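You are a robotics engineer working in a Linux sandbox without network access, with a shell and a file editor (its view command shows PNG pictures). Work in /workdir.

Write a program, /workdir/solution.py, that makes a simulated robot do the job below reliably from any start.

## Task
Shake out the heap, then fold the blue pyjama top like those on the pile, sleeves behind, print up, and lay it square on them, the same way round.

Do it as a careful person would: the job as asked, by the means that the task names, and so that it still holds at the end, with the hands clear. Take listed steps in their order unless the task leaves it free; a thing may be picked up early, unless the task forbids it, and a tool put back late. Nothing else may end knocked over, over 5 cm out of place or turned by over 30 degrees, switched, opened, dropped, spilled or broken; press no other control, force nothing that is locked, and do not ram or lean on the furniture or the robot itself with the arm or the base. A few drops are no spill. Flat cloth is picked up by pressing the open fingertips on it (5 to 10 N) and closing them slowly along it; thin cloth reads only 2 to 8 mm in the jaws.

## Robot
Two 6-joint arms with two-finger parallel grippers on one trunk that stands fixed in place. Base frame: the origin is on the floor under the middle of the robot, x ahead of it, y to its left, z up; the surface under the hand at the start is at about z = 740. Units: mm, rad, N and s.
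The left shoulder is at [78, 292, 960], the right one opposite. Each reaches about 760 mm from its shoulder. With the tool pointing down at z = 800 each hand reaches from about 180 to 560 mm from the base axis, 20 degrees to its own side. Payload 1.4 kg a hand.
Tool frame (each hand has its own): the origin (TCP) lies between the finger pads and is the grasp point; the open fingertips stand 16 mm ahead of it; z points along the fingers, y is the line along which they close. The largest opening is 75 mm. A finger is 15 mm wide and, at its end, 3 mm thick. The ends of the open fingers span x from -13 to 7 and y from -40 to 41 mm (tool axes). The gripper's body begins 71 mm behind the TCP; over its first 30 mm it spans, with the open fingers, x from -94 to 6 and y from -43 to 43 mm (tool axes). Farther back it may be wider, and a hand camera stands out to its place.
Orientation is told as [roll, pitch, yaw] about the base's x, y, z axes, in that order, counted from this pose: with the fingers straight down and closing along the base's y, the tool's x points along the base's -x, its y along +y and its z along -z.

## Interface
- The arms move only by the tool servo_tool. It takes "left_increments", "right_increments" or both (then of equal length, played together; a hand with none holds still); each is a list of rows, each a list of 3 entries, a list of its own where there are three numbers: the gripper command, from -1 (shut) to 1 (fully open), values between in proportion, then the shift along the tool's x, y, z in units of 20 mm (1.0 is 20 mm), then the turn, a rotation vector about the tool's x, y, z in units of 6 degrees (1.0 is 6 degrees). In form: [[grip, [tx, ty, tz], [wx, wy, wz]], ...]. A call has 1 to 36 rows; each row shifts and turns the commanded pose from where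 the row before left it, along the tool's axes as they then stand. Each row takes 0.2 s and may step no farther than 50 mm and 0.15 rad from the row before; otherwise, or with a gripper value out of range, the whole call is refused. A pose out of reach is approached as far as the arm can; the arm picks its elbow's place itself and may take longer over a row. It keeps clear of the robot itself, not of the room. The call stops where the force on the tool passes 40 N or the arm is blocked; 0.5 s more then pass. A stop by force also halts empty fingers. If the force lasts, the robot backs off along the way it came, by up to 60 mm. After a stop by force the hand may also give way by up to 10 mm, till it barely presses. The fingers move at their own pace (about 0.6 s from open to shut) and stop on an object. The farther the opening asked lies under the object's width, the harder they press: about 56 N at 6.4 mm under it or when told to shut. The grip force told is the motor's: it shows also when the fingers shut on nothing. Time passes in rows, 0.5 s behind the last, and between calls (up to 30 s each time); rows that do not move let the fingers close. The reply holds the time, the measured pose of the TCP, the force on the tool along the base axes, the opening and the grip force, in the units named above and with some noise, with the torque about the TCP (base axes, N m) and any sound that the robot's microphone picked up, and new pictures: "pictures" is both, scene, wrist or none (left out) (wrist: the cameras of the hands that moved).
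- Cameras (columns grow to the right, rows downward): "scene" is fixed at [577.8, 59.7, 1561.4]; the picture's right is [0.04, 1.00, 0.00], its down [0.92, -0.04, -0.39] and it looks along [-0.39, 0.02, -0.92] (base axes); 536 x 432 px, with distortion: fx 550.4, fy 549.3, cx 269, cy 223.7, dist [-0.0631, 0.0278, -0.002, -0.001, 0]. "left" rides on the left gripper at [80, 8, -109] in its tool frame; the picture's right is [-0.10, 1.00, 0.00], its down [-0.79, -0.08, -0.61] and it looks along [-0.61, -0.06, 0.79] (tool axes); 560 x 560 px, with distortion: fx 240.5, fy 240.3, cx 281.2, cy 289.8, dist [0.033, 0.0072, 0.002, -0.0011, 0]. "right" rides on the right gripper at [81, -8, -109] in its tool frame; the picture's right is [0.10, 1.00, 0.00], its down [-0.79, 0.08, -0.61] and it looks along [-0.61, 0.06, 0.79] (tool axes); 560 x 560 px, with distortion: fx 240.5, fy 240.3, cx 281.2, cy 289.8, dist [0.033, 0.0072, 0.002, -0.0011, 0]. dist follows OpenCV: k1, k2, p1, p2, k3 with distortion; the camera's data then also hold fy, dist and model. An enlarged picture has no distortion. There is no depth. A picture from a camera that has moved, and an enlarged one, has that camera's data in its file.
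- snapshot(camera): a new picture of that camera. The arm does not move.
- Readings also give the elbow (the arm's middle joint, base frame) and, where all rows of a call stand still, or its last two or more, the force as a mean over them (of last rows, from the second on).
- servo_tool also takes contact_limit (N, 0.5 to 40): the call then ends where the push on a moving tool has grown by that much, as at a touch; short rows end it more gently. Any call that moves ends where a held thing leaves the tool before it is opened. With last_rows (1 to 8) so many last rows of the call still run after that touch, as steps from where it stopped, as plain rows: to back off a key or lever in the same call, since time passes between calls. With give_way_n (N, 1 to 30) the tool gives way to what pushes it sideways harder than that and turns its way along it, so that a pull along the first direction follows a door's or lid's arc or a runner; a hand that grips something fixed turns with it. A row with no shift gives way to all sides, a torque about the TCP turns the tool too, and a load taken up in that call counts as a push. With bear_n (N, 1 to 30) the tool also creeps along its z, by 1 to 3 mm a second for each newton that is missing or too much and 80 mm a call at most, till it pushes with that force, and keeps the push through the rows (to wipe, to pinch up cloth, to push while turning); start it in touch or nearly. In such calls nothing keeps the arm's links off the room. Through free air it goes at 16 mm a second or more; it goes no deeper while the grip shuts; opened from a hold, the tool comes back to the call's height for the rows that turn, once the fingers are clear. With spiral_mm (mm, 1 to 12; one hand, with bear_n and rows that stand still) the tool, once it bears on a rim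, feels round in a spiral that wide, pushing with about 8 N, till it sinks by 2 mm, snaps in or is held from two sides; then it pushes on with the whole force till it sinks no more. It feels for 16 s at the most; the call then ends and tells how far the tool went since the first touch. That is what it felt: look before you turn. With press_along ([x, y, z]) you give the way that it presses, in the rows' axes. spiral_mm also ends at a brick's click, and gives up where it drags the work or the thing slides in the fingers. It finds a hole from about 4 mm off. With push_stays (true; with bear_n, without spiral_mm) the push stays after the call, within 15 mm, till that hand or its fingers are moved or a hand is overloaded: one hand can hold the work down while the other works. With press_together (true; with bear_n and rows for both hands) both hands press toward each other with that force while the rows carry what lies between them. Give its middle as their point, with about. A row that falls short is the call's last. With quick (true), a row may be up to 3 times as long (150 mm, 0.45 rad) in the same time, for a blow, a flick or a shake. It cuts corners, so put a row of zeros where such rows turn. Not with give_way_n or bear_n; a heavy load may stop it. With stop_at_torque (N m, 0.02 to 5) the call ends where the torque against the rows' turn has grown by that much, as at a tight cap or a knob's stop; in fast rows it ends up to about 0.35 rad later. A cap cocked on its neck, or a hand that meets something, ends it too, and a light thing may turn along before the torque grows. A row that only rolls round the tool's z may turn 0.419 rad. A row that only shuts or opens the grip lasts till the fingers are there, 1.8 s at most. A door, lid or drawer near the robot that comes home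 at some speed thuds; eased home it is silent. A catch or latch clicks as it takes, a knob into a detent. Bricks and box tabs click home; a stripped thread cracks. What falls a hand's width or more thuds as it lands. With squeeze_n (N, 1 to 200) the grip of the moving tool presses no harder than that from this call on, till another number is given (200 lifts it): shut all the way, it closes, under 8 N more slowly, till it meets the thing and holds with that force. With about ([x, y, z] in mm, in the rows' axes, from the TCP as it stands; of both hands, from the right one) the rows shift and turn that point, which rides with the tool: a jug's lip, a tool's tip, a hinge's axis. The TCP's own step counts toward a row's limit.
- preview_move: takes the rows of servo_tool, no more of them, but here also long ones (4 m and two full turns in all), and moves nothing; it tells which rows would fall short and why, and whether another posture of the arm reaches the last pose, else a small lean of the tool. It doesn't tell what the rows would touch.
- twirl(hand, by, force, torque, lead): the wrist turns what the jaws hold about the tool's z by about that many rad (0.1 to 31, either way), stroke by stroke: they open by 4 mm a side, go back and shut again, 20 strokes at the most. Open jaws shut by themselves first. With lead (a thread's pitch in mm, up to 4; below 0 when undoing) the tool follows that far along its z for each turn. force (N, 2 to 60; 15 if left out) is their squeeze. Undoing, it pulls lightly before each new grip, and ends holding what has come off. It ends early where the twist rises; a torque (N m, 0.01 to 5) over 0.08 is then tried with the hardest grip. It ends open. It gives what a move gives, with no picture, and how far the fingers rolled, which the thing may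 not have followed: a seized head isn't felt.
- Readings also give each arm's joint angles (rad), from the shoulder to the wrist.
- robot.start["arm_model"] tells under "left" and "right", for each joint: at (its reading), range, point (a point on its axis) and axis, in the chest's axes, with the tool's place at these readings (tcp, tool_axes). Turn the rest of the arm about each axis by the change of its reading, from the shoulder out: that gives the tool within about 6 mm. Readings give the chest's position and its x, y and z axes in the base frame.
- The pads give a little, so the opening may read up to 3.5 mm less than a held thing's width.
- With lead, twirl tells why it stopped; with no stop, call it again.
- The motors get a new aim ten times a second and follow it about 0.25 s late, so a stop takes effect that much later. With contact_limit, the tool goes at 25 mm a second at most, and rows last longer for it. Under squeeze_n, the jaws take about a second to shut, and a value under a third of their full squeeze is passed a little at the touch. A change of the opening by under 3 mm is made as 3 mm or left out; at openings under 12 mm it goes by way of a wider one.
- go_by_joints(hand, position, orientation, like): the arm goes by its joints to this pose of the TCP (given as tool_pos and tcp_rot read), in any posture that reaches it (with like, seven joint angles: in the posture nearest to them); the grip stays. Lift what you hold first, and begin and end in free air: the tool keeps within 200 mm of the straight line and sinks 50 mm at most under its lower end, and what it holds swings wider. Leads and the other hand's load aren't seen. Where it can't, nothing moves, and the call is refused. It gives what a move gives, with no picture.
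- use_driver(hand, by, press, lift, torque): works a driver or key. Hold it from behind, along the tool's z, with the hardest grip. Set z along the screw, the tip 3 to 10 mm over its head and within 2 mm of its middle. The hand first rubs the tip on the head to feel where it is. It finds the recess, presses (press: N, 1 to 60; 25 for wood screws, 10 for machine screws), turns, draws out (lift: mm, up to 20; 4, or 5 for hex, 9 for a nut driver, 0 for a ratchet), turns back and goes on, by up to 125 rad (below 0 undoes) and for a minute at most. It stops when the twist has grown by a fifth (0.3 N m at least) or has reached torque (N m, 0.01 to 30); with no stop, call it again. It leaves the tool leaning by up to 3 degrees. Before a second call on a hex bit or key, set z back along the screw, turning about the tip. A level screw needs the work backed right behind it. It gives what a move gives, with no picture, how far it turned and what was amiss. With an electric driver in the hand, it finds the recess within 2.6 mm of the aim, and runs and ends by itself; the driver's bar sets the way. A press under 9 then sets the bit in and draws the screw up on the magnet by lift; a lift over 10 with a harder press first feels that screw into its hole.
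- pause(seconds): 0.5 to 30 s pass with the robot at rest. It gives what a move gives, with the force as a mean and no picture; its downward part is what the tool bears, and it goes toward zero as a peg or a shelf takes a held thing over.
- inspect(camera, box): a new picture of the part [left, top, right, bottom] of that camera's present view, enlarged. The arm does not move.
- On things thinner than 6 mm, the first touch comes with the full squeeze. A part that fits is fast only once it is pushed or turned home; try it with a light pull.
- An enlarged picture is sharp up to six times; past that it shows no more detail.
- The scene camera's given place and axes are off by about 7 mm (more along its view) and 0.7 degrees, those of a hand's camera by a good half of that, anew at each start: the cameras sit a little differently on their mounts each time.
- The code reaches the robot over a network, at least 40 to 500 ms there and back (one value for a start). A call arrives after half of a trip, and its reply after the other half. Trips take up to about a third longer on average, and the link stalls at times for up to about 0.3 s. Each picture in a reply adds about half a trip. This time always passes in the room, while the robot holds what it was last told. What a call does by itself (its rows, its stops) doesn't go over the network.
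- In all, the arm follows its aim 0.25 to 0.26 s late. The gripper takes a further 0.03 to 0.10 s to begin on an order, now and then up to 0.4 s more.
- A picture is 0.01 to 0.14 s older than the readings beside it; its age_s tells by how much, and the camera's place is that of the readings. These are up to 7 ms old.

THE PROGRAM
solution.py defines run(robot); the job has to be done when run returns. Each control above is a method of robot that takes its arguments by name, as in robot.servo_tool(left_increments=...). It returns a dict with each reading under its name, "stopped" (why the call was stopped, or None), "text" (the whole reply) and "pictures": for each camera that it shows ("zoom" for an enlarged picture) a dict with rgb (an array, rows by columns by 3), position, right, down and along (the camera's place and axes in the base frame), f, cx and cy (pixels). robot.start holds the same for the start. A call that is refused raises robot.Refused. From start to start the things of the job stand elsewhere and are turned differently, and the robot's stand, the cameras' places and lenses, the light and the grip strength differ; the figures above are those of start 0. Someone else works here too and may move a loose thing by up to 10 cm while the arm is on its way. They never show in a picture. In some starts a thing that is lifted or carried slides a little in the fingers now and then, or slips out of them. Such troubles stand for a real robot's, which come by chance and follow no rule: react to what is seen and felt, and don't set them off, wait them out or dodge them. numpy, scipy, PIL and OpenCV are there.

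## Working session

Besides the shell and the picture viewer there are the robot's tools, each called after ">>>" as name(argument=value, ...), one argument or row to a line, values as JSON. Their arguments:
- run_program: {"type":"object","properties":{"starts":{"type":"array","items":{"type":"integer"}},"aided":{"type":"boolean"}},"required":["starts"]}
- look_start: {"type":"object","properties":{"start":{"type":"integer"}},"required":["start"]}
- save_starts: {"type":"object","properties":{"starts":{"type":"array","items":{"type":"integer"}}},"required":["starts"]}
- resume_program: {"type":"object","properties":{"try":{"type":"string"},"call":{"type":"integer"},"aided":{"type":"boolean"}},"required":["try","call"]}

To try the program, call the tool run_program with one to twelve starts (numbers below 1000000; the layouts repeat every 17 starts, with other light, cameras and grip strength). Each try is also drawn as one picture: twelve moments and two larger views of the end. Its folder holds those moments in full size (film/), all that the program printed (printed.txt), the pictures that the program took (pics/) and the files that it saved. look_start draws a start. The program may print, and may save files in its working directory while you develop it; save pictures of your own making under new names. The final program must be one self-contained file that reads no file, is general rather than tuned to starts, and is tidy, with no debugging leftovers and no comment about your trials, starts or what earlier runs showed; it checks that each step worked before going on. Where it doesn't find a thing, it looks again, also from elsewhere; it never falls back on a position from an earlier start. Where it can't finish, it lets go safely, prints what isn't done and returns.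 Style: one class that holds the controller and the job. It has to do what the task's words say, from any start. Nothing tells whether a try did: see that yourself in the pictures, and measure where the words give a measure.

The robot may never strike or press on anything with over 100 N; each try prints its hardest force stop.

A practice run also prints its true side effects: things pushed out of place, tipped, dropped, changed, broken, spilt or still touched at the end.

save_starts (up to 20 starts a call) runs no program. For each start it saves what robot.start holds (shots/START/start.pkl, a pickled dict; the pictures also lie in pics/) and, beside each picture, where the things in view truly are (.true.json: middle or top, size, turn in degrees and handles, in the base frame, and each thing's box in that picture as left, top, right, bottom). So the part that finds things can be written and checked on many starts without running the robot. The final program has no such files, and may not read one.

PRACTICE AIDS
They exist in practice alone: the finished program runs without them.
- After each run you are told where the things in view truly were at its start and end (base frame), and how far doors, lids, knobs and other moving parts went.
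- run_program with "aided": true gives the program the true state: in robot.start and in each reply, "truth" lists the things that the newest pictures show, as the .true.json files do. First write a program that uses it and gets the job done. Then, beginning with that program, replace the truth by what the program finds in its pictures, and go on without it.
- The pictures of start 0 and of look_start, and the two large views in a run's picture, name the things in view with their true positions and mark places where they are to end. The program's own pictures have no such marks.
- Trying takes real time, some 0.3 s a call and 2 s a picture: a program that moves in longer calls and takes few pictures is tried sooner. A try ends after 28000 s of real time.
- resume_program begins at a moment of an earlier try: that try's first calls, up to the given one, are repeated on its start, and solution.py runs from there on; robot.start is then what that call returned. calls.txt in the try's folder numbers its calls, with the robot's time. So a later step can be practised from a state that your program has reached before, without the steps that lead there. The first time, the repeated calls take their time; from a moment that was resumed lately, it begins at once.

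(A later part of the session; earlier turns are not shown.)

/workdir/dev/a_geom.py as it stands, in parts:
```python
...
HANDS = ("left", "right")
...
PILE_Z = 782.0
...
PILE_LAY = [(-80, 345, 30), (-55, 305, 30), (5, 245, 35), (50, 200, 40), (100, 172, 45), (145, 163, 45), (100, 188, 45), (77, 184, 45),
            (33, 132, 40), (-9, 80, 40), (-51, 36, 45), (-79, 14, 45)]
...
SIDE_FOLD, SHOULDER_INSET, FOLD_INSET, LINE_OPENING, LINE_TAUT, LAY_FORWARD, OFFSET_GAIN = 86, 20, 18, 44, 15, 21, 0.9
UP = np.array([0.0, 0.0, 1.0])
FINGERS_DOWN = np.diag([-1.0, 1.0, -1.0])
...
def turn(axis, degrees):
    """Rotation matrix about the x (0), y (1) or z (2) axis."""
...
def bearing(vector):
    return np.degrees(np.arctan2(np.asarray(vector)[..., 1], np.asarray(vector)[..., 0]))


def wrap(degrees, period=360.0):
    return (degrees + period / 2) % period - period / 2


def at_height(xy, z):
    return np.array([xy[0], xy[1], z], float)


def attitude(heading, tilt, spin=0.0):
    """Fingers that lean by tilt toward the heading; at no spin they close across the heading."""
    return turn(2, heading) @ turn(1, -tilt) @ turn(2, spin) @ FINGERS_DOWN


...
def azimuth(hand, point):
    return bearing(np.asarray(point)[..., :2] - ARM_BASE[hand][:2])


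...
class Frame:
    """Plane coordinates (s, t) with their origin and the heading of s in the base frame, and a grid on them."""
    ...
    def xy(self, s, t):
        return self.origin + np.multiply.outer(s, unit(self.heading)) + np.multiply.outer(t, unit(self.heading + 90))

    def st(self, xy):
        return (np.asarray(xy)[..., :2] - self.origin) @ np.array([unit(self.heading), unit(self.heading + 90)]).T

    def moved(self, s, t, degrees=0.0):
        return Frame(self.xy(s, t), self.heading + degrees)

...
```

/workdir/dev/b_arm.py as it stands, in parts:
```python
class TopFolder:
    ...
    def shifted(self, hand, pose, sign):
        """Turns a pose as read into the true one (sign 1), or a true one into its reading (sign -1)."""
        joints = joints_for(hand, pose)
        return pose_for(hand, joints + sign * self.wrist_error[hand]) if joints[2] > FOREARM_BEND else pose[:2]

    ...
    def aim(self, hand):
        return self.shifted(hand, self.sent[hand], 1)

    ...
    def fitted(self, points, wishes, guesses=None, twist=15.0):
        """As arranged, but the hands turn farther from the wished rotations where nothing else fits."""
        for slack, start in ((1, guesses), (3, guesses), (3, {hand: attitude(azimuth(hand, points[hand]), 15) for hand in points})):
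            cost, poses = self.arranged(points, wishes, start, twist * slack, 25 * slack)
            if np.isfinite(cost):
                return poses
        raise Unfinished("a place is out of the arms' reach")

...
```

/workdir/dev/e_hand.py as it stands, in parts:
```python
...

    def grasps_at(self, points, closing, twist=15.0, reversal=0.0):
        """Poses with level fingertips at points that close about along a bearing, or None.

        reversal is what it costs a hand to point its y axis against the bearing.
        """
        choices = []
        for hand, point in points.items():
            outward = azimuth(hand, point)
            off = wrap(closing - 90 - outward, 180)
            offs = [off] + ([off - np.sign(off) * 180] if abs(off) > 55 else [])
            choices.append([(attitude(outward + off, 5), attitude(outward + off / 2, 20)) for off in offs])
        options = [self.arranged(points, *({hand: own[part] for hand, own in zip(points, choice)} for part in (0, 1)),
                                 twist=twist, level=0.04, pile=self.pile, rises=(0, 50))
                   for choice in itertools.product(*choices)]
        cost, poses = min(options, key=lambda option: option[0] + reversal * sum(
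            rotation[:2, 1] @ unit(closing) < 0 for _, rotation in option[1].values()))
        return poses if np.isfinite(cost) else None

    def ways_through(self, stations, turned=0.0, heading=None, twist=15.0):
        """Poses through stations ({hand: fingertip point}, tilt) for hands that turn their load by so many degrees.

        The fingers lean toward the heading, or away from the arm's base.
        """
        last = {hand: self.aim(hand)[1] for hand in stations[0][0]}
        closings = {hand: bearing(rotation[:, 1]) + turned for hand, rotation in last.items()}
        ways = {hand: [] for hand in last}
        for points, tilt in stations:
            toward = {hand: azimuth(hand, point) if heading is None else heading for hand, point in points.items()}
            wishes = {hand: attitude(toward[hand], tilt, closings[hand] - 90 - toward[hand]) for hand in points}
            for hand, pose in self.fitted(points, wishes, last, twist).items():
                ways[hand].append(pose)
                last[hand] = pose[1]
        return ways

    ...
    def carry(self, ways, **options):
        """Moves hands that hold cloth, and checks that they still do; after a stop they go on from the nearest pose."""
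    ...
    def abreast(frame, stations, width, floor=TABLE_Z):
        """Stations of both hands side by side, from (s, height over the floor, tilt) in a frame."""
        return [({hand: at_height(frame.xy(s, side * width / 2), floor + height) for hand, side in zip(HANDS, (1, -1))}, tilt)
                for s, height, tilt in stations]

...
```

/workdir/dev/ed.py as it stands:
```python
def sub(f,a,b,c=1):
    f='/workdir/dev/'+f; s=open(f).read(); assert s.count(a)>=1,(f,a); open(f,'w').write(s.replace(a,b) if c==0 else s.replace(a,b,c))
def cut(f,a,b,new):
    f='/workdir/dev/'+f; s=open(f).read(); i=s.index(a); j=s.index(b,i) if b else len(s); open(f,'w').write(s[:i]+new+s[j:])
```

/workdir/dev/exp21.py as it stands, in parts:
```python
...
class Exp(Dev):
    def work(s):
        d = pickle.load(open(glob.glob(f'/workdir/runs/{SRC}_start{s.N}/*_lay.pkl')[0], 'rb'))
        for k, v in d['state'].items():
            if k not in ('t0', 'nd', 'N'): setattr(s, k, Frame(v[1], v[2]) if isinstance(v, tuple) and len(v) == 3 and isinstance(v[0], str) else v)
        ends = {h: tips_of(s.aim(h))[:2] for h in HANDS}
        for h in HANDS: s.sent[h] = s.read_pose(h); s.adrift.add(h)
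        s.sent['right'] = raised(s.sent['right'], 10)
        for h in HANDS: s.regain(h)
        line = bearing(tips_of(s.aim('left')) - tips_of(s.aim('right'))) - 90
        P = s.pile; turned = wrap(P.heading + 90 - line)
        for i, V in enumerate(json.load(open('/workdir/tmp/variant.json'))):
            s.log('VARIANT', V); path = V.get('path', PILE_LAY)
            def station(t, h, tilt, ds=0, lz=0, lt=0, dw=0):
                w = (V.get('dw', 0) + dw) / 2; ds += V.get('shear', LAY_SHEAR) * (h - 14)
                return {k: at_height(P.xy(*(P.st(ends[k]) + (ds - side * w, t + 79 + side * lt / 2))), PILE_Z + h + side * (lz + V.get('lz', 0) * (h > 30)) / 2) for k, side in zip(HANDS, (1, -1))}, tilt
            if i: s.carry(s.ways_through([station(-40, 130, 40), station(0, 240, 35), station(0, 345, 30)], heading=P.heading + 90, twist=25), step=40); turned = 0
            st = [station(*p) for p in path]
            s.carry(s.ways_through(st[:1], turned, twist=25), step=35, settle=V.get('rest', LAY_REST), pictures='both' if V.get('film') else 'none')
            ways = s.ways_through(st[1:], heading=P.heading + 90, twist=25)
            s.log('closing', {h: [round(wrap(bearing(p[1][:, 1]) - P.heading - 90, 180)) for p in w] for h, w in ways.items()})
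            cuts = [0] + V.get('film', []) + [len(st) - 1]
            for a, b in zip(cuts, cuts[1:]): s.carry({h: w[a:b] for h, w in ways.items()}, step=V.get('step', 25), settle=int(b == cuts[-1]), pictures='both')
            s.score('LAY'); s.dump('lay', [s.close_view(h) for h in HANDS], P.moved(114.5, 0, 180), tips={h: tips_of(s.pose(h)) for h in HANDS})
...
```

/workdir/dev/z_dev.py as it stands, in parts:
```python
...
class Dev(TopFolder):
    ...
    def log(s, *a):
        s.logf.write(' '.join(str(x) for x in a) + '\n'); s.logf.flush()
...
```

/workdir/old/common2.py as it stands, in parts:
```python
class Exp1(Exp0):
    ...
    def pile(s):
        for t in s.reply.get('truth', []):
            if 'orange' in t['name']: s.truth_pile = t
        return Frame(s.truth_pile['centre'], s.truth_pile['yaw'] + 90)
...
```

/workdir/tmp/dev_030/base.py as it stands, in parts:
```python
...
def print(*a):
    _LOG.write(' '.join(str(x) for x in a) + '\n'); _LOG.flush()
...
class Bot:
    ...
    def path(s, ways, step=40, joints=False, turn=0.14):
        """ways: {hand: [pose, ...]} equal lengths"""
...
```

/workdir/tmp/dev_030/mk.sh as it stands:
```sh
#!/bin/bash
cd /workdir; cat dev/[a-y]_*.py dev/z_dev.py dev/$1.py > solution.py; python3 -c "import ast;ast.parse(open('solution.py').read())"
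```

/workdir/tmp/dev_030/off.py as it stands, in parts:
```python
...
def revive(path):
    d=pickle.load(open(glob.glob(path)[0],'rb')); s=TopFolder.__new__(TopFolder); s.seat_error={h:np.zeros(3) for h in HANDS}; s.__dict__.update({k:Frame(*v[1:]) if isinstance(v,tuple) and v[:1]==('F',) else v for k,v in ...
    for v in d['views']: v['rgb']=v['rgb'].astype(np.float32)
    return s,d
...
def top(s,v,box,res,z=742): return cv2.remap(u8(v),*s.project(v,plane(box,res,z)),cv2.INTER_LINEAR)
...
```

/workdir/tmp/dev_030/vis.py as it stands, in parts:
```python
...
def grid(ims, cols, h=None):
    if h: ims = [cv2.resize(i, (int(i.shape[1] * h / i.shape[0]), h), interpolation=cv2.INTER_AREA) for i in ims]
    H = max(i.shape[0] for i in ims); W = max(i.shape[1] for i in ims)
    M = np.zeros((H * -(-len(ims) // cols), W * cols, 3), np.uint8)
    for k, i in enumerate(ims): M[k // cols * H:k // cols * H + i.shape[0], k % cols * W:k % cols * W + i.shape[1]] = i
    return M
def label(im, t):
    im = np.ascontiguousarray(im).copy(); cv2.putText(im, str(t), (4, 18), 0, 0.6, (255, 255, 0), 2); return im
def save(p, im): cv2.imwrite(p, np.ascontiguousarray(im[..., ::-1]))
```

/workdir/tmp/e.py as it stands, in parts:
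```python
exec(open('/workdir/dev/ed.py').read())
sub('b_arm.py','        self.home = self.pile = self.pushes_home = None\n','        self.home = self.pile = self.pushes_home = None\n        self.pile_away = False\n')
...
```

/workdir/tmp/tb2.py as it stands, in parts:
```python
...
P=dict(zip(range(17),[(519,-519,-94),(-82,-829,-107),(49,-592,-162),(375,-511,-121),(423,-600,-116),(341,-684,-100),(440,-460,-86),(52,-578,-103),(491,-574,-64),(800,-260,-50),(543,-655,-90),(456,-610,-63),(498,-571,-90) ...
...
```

View /workdir/tmp/a.png

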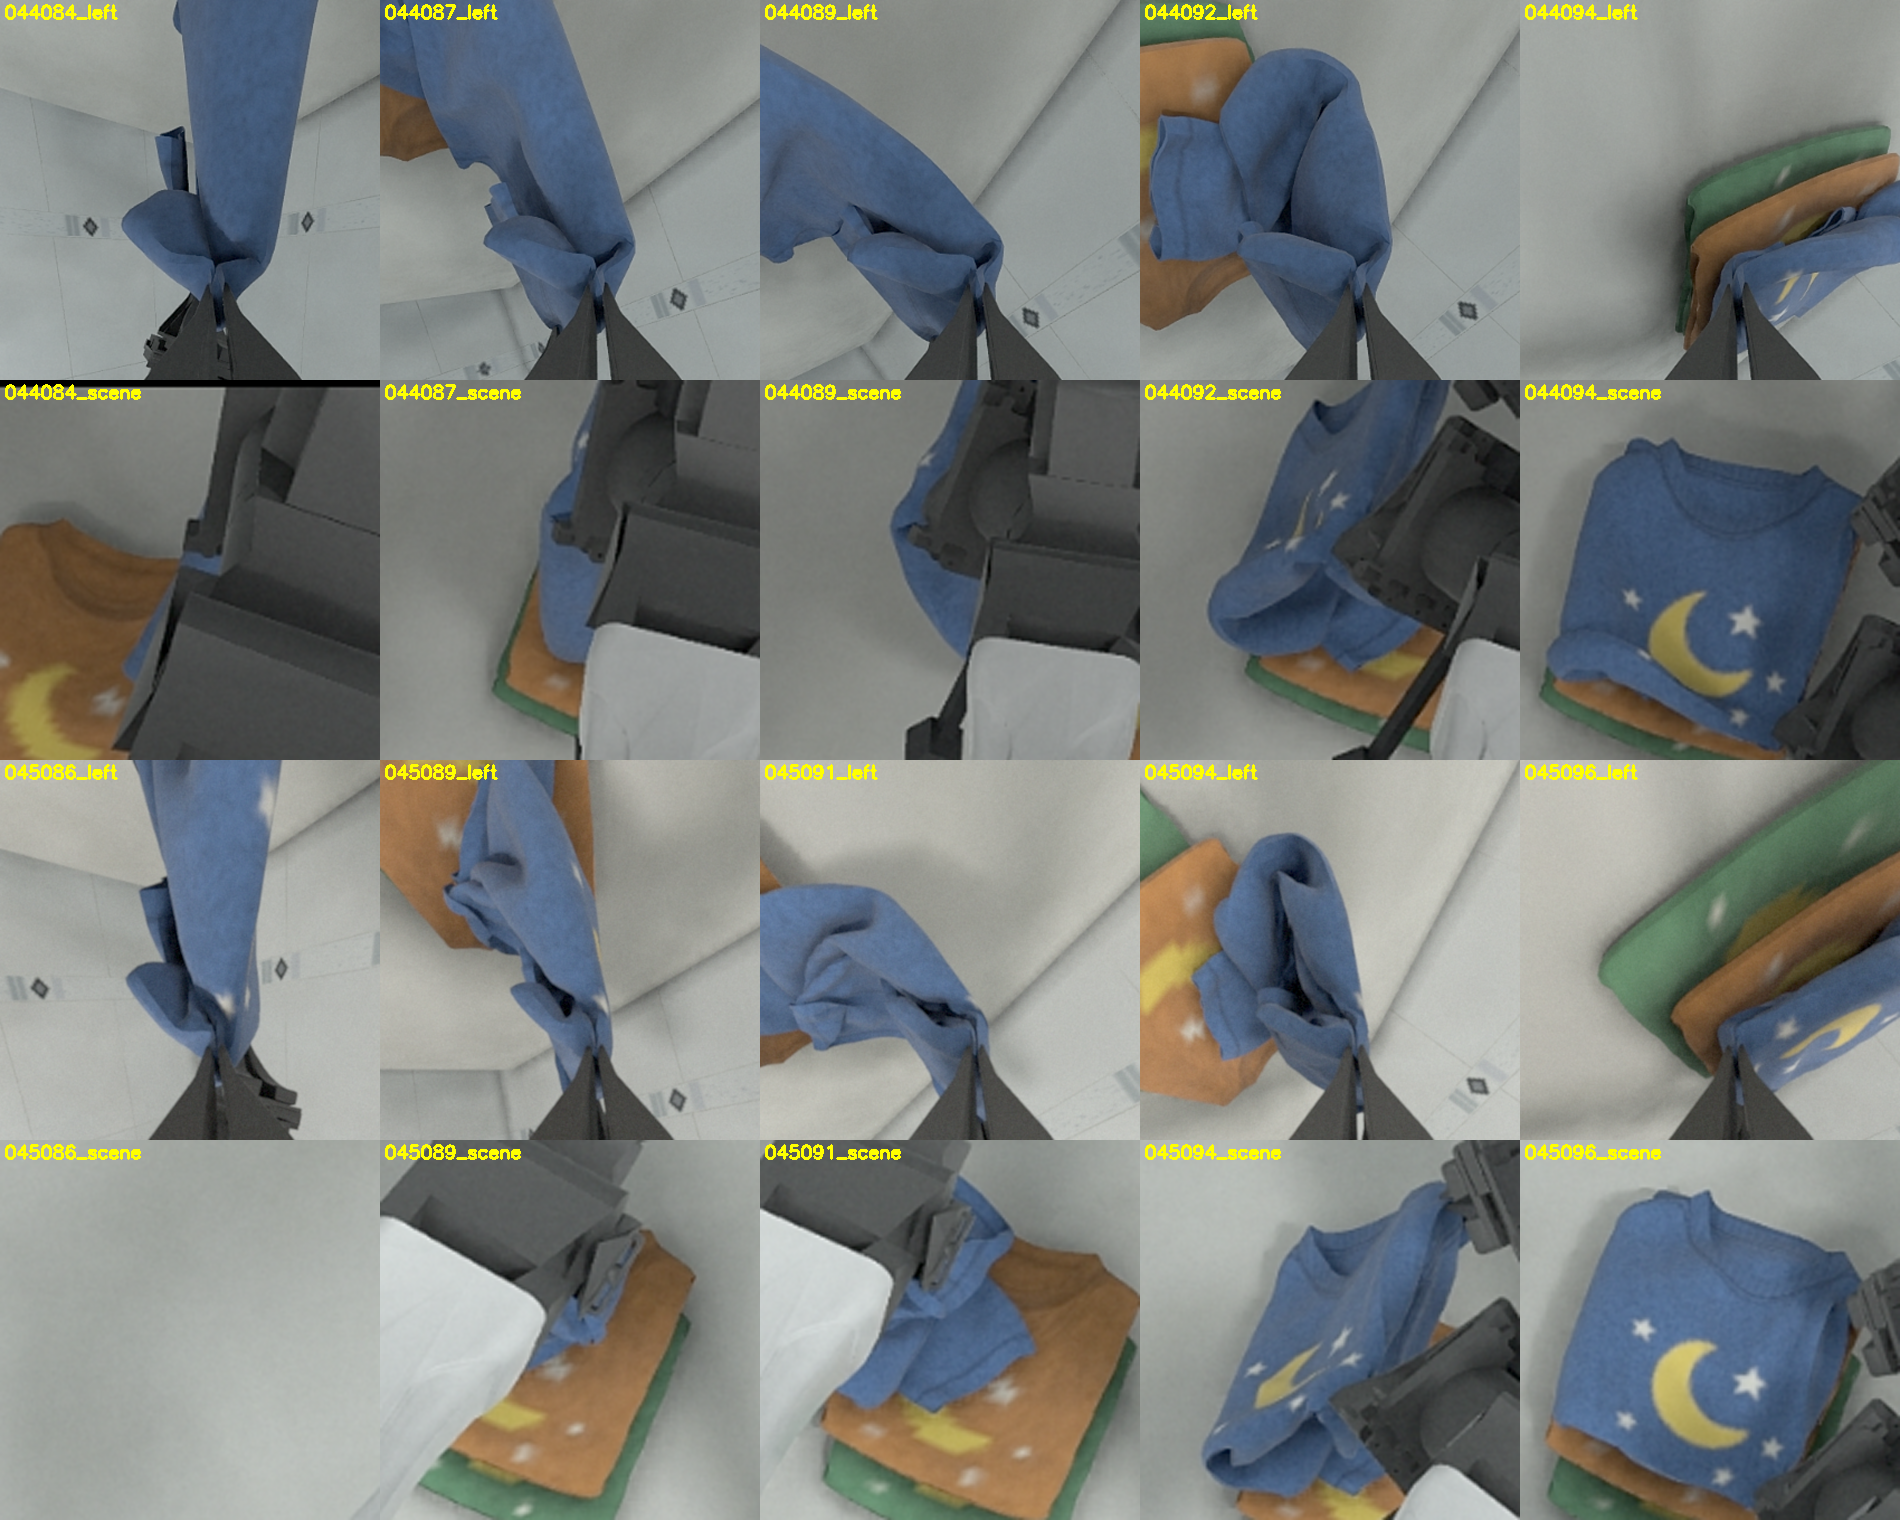

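```bash
cd /workdir && cat > tmp/grip.py <<'E'
exec(open('/workdir/dev/off.py').read())
import re
def ang(R,heading):
    x=turn(2,-heading)@R[:,0]; z=turn(2,-heading)@R[:,2]
    if x[0]<0: x=-x
    return '%3d/%3d/%3d'%(np.degrees(np.arctan2(x[1],x[0])),np.degrees(np.arcsin(x[2])),np.degrees(np.arcsin(z[1])))
for k in sorted(glob.glob('runs/%s_start*'%sys.argv[1])):
    s,d=revive(sorted(glob.glob(k+'/*_hem.pkl'))[-1]); top=Frame(*d['frame']); out={h:[] for h in HANDS}
    def move(ways,**o):
        for h,w in ways.items():
            w=w if isinstance(w,list) else [w]; s.sent[h]=s.shifted(h,w[-1],-1)
        return True
    pts={h:at_height(top.xy(e,SIDE_FOLD),743) for h,e in (('left',197),('right',46))}
    g=s.line_grasps(pts,top) if hasattr(s,'line_grasps') else s.grasps_at(pts,top.heading+90); move(g)
    for h in HANDS: out[h].append(ang(g[h][1],top.heading+180))
    line=top.moved(121,SIDE_FOLD,-90); width=166
    w=s.ways_through(s.abreast(line,[(5,60,10),(30,200,20),(40,340,30)],width),twist=25); move(w)
    for h in HANDS: out[h].append(ang(w[h][-1][1],top.heading+180))
    across=s.pile.moved(108-121+21,0,90); st=s.abreast(across,PILE_LAY,width,PILE_Z)
    w=s.ways_through(st[:1],wrap(across.heading-line.heading),twist=25); move(w)
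    for h in HANDS: out[h].append(ang(w[h][-1][1],s.pile.heading))
    w=s.ways_through(st[1:],heading=across.heading,twist=25)
    for h in HANDS: out[h]+=[ang(w[h][i][1],s.pile.heading) for i in (0,4,7,10)]
    z=re.findall(r'^SCORE.*top (\d+)',open(k+'/log.txt').read(),re.M)
    for h in HANDS: print(k[-2:],z,h[0],' | '.join(out[h]))
E
OMP_NUM_THREADS=1 python3 tmp/grip.py 043 | sort -k3,3 -s
```

```text
51 ['836'] l   0/  9/  0 |   0/ 24/ 13 | -18/ 64/ -1 | -14/ 58/  1 | -26/ 24/ 34 | -31/ 19/ 37 | -25/ 30/ 24
52 ['824'] l   0/ 24/  0 |   1/ 34/ -1 | -19/ 87/ -3 |  -7/ 80/  0 | -38/ 53/ 23 | -46/ 43/ 18 | -25/ 59/ 12
53 ['820'] l   0/ 20/  0 |   0/ 23/  8 |  -1/ 56/  7 |   0/ 50/ 10 | -15/ 23/ 43 |  -8/ 24/ 33 |   2/ 30/ 26
54 ['837'] l   5/ 21/  2 |   5/ 25/ 15 |  40/ 56/  4 |  29/ 59/ 20 |   3/ 46/ 38 |   0/ 38/ 34 |  -3/ 36/ 35
55 ['835'] l   0/ 12/  0 |   0/ 24/ 13 |  25/ 62/  5 |  22/ 58/  8 | -13/ 38/ 38 | -13/ 33/ 39 |  -4/ 36/ 33
56 ['820'] l   0/ 11/  0 |   0/ 23/ 14 |  27/ 59/  5 |  24/ 55/  8 |  -5/ 39/ 39 |  -7/ 33/ 37 |  -2/ 34/ 34
58 ['823'] l   0/  9/  0 |   0/ 23/ 14 |   6/ 53/ -2 |  -6/ 48/ 14 |  -4/ 26/ 26 | -15/ 17/ 39 | -15/ 21/ 34
59 ['837'] l   0/ 13/  0 |   0/ 24/ 14 |  38/ 51/-11 |  29/ 57/  5 |   0/ 38/ 25 | -15/ 35/ 28 |  -9/ 41/ 19
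60 ['826'] l   0/ 10/  0 |   2/ 17/ 10 |   6/ 59/  5 |   6/ 52/  9 |   1/ 29/ 27 |   1/ 30/ 24 |   0/ 34/ 25
61 ['821'] l   1/  9/  0 |   0/ 24/ 13 |  11/ 61/  5 |  11/ 56/  8 | -14/ 33/ 40 | -13/ 28/ 37 |  -8/ 29/ 35
65 ['824'] l   0/ 14/  0 |   0/ 24/ 14 |   0/ 61/  7 |  -4/ 54/ 22 | -20/ 27/ 43 | -15/ 24/ 40 |  -9/ 25/ 38
66 ['830'] l   1/ 10/  0 |   0/ 24/ 14 |  33/ 59/  3 |  29/ 55/  7 |  -3/ 42/ 37 |  -8/ 35/ 37 |   0/ 37/ 32
51 ['836'] r -20/-34/ 12 |  -9/-14/ 45 | -25/  0/ 28 | -24/ -1/ 28 | -21/-18/ 39 | -21/-19/ 39 | -22/-19/ 39
52 ['824'] r  -7/-16/  2 |  -5/  3/ 24 | -35/ 21/  5 | -33/ 17/  7 | -23/-20/ 39 | -23/-19/ 36 | -37/-20/ 35
53 ['820'] r  -1/-20/  0 |   2/ -9/ 32 |  -2/ 10/ 23 |  -2/  9/ 23 |   5/ -3/ 38 |   4/-10/ 36 |  -2/ -7/ 48
54 ['837'] r -15/-19/  5 |  -6/-12/ 41 | -12/  5/ 24 | -10/ -3/ 25 |  -9/ -7/ 37 |  -7/-10/ 34 | -14/-10/ 23
55 ['835'] r -13/-28/  7 |  -5/-11/ 42 | -16/  6/ 24 | -15/  5/ 24 | -10/ -9/ 39 |  -8/-12/ 37 | -16/-16/ 34
56 ['820'] r -14/-30/  7 |  -4/-12/ 43 | -19/  6/ 23 | -18/  4/ 23 | -14/-12/ 38 | -11/-16/ 36 | -12/-19/ 36
58 ['823'] r -16/-32/  9 |  -6/-13/ 44 | -16/  1/ 25 | -14/ -6/ 25 | -11/-18/ 35 | -11/-20/ 35 | -16/-18/ 35
59 ['837'] r -10/-27/  5 |  -3/-10/ 41 | -29/ 16/ 15 | -25/ -2/ 22 | -18/-16/ 36 | -16/-19/ 40 | -27/-16/ 37
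60 ['826'] r -27/-32/ 16 | -10/-22/ 50 | -30/-17/ 45 | -31/-18/ 43 | -22/-31/ 60 | -28/-38/ 48 | -43/-34/ 42
61 ['821'] r -19/-34/ 12 |  -9/-14/ 45 | -21/  4/ 23 | -20/  2/ 23 | -16/-14/ 39 | -16/-17/ 34 | -14/-20/ 35
65 ['824'] r  -9/-26/  5 |  -2/ -9/ 41 | -10/  8/ 22 |  -7/  0/ 25 |  -5/ -5/ 39 |  -1/-10/ 35 |  -9/-14/ 30
66 ['830'] r -17/-32/ 10 |  -7/-13/ 44 | -22/  5/ 22 | -21/  3/ 23 | -17/-13/ 38 | -15/-17/ 37 | -15/-19/ 38
```

```bash
cd /workdir
python3 - <<'E'
exec(open('/workdir/dev/ed.py').read())
sub('e_hand.py','''    def grasps_at(self, points, closing, twist=15.0, reversal=0.0):
        """Poses with level fingertips at points that close about along a bearing, or None.
''','''    def grasps_at(self, points, closing, twist=15.0, reversal=0.0, leans=UPRIGHT):
        """Poses with level fingertips at points that close about along a bearing, or None.
''')
sub('e_hand.py','(attitude(outward + off, 5), attitude(outward + off / 2, 20))','(attitude(outward + off, 5 + leans[hand]), attitude(outward + off / 2, 20))')
cut('e_hand.py','    def ways_through(','            for hand, pose in self.fitted(','''    def ways_through(self, stations, turned=0.0, heading=None, twist=15.0, grasps=None, leans=UPRIGHT):
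        """Poses through stations ({hand: fingertip point}, tilt) for hands that turn their load by so many degrees.

        The turn counts from the grasps, or from the present poses. The fingers tilt toward the heading, or away from the
        arm's base, and lean about their closing line.
        """
        last = {hand: self.aim(hand)[1] for hand in stations[0][0]}
        closings = {hand: bearing((grasps[hand][1] if grasps else last[hand])[:, 1]) + turned for hand in last}
        ways = {hand: [] for hand in last}
        for points, tilt in stations:
            toward = {hand: azimuth(hand, point) if heading is None else heading for hand, point in points.items()}
            wishes = {hand: attitude(toward[hand], tilt, closings[hand] - 90 - toward[hand]) @ turn(1, -leans[hand]) for hand in points}
''')
sub('a_geom.py','UP = np.array([0.0, 0.0, 1.0])','UPRIGHT, LINE_LEANS, LINE_TWIST = {"left": 0, "right": 0}, {"left": 40, "right": 0}, 10\nUP = np.array([0.0, 0.0, 1.0])')
E
grep -n -A16 'def ways_through' dev/e_hand.py | tail -8; cat dev/ed.py
python3 - <<'E'
s=open('/workdir/dev/exp21.py').read()
s=s.replace("s.carry(s.ways_through(st[:1], turned, twist=25), step=35","G = {k: (None, attitude(P.heading + 90, 0, a - 90)) for k, a in zip(HANDS, (V.get('yaw', 0), ref))}; O = dict(heading=P.heading + 90, twist=V.get('twist', 10), grasps=G, leans=dict(left=V.get('lean', 0), right=0))\n            s.carry(s.ways_through(st[:1], **O), step=35")
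s=s.replace("ways = s.ways_through(st[1:], heading=P.heading + 90, twist=25)","ways = s.ways_through(st[1:], **O)")
s=s.replace("        P = s.pile;","        ref = bearing(s.aim('right')[1][:, 1]) - line\n        P = s.pile;")
s=s.replace("pictures='both' if V.get('film') else 'none')","pictures='both')")
s=s.replace("for h, w in ways.items()})\n            cuts","for h, w in ways.items()}, 'pitch', [round(np.degrees(np.arcsin(-p[1][2, 0]))) for p in ways['left']])\n            cuts")
open('/workdir/dev/exp21.py','w').write(s)
E
echo '[{"yaw":0},{"yaw":-20},{"yaw":20},{"yaw":-10,"lean":-20}]' > tmp/variant.json; bash dev/mk.sh exp21
```

```text
31-        for points, tilt in stations:
32-            toward = {hand: azimuth(hand, point) if heading is None else heading for hand, point in points.items()}
33-            wishes = {hand: attitude(toward[hand], tilt, closings[hand] - 90 - toward[hand]) @ turn(1, -leans[hand]) for hand in points}
34-            for hand, pose in self.fitted(points, wishes, last, twist).items():
35-                ways[hand].append(pose)
36-                last[hand] = pose[1]
37-        return ways
38-
def sub(f,a,b,c=1):
    f='/workdir/dev/'+f; s=open(f).read(); assert s.count(a)>=1,(f,a); open(f,'w').write(s.replace(a,b) if c==0 else s.replace(a,b,c))
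def cut(f,a,b,new):
    f='/workdir/dev/'+f; s=open(f).read(); i=s.index(a); j=s.index(b,i) if b else len(s); open(f,'w').write(s[:i]+new+s[j:])
```

>>> resume_program(
  try="043_start55",
  call=59,
  aided=true,
)

```text
start 55: the program ran to its end; ended at 215 s after 13 calls; force stops 0; side effects: pyjama pile was pushed out of place; pyjama top is still touched; picture: runs/046_start55/film.png
truly, at the start (base frame, mm): blue pyjama top middle [475.0, 56.0, 771.0], its own corners (two of the hem, then the upper outer ends) [[398.0, 42.0, 741.0], [470.0, 58.0, 742.0], [536.0, -40.0, 741.0], [414.0, 126.0, 741.0]], the middle of its top edge [562.0, 40.0, 745.0], 21% lying open
truly, at the end (base frame, mm): blue pyjama top middle [460.0, -254.0, 793.0], its own corners (two of the hem, then the upper outer ends) [[531.0, -321.0, 783.0], [488.0, -368.0, 783.0], [513.0, -296.0, 785.0], [422.0, -262.0, 783.0]], the middle of its top edge [517.0, -345.0, 793.0], 28% lying open; folded orange pyjama top middle [461.0, -269.0, 771.0], turned -151.0 degrees; folded green pyjama top middle [460.0, -265.0, 750.0], turned -154.0 degrees
```

```bash
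cd /workdir; cat > tmp/film.py <<'E'
import sys,glob,cv2,numpy as np
sys.path.insert(0,'/workdir/dev')
from vis import grid,label,save
ims=[]
for r in sys.argv[1:]:
    d=glob.glob('runs/%s*'%r)[0]
    for cam,k in (('left',0),('scene',1)):
        for f in sorted(glob.glob(d+'/pics/*_%s.png'%cam))[k::2]:
            im=cv2.imread(f)[...,::-1]
            im=im[0:340,90:430] if cam=='left' else im
            if cam=='scene':
                b=(im[...,2].astype(int)>1.5*im[...,0]+10); ys,xs=np.nonzero(b); cy,cx=(int(np.median(ys)),int(np.median(xs))) if len(ys) else (200,200)
                im=np.pad(im,((80,80),(80,80),(0,0)))[cy:cy+160,cx:cx+160]
            ims.append(label(cv2.resize((im/255.)**0.7*255,(300,300),interpolation=cv2.INTER_CUBIC).clip(0,255).astype(np.uint8),r+' '+f.split('/')[-1][:-4]))
save('tmp/a.png',grid(ims,len(ims)//2//len(sys.argv[1:])))
E
grep -E 'VAR|LAY|closing|EXC' runs/046*/log.txt; python3 tmp/film.py 046
```

```text
VARIANT {'yaw': 0}
closing {'left': [4, 3, 2, 2, 0, 0, 0, 0, 0, 0, 1], 'right': [-18, -16, -17, -17, -19, -19, -19, -17, -17, -21, -17]} pitch [55, 47, 42, 41, 21, 20, 20, 20, 19, 22, 19]
LAY corners [[93, -85], [96, 87], [-92, 88], [-109, -77]] neck [96.  8.] top 839.0 own [[86, 33], [95, -29], [46, 27], [-20, -26]]
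VARIANT {'yaw': -20}
closing {'left': [-23, -25, -26, -27, -27, -27, -27, -26, -26, -26, -27], 'right': [-17, -16, -17, -19, -19, -19, -19, -18, -17, -20, -21]} pitch [28, 23, 10, 5, 5, 5, 5, 5, 8, 8, 7]
LAY corners [[92, -84], [98, 98], [-118, 93], [-106, -69]] neck [97. 12.] top 824.0 own [[86, 45], [94, -28], [49, 36], [-20, -24]]
VARIANT {'yaw': 20}
closing {'left': [22, 24, 25, 27, 28, 28, 28, 26, 26, 28, 28], 'right': [-16, -16, -17, -18, -19, -19, -19, -17, -18, -22, -23]} pitch [52, 49, 45, 44, 43, 45, 44, 41, 39, 39, 40]
LAY corners [[93, -86], [99, 84], [-119, 100], [-109, -78]] neck [96.  8.] top 826.0 own [[82, 23], [94, -28], [43, 18], [-31, -40]]
VARIANT {'yaw': -10, 'lean': -20}
closing {'left': [-8, -9, -10, -10, -14, -14, -14, -13, -13, -14, -14], 'right': [-17, -16, -17, -18, -19, -19, -19, -17, -17, -20, -21]} pitch [55, 47, 43, 37, 9, 7, 7, 11, 11, 12, 13]
LAY corners [[92, -83], [95, 89], [-124, 96], [-111, -70]] neck [94. 12.] top 814.0 own [[79, 36], [100, -24], [49, 32], [-25, -31]]
```

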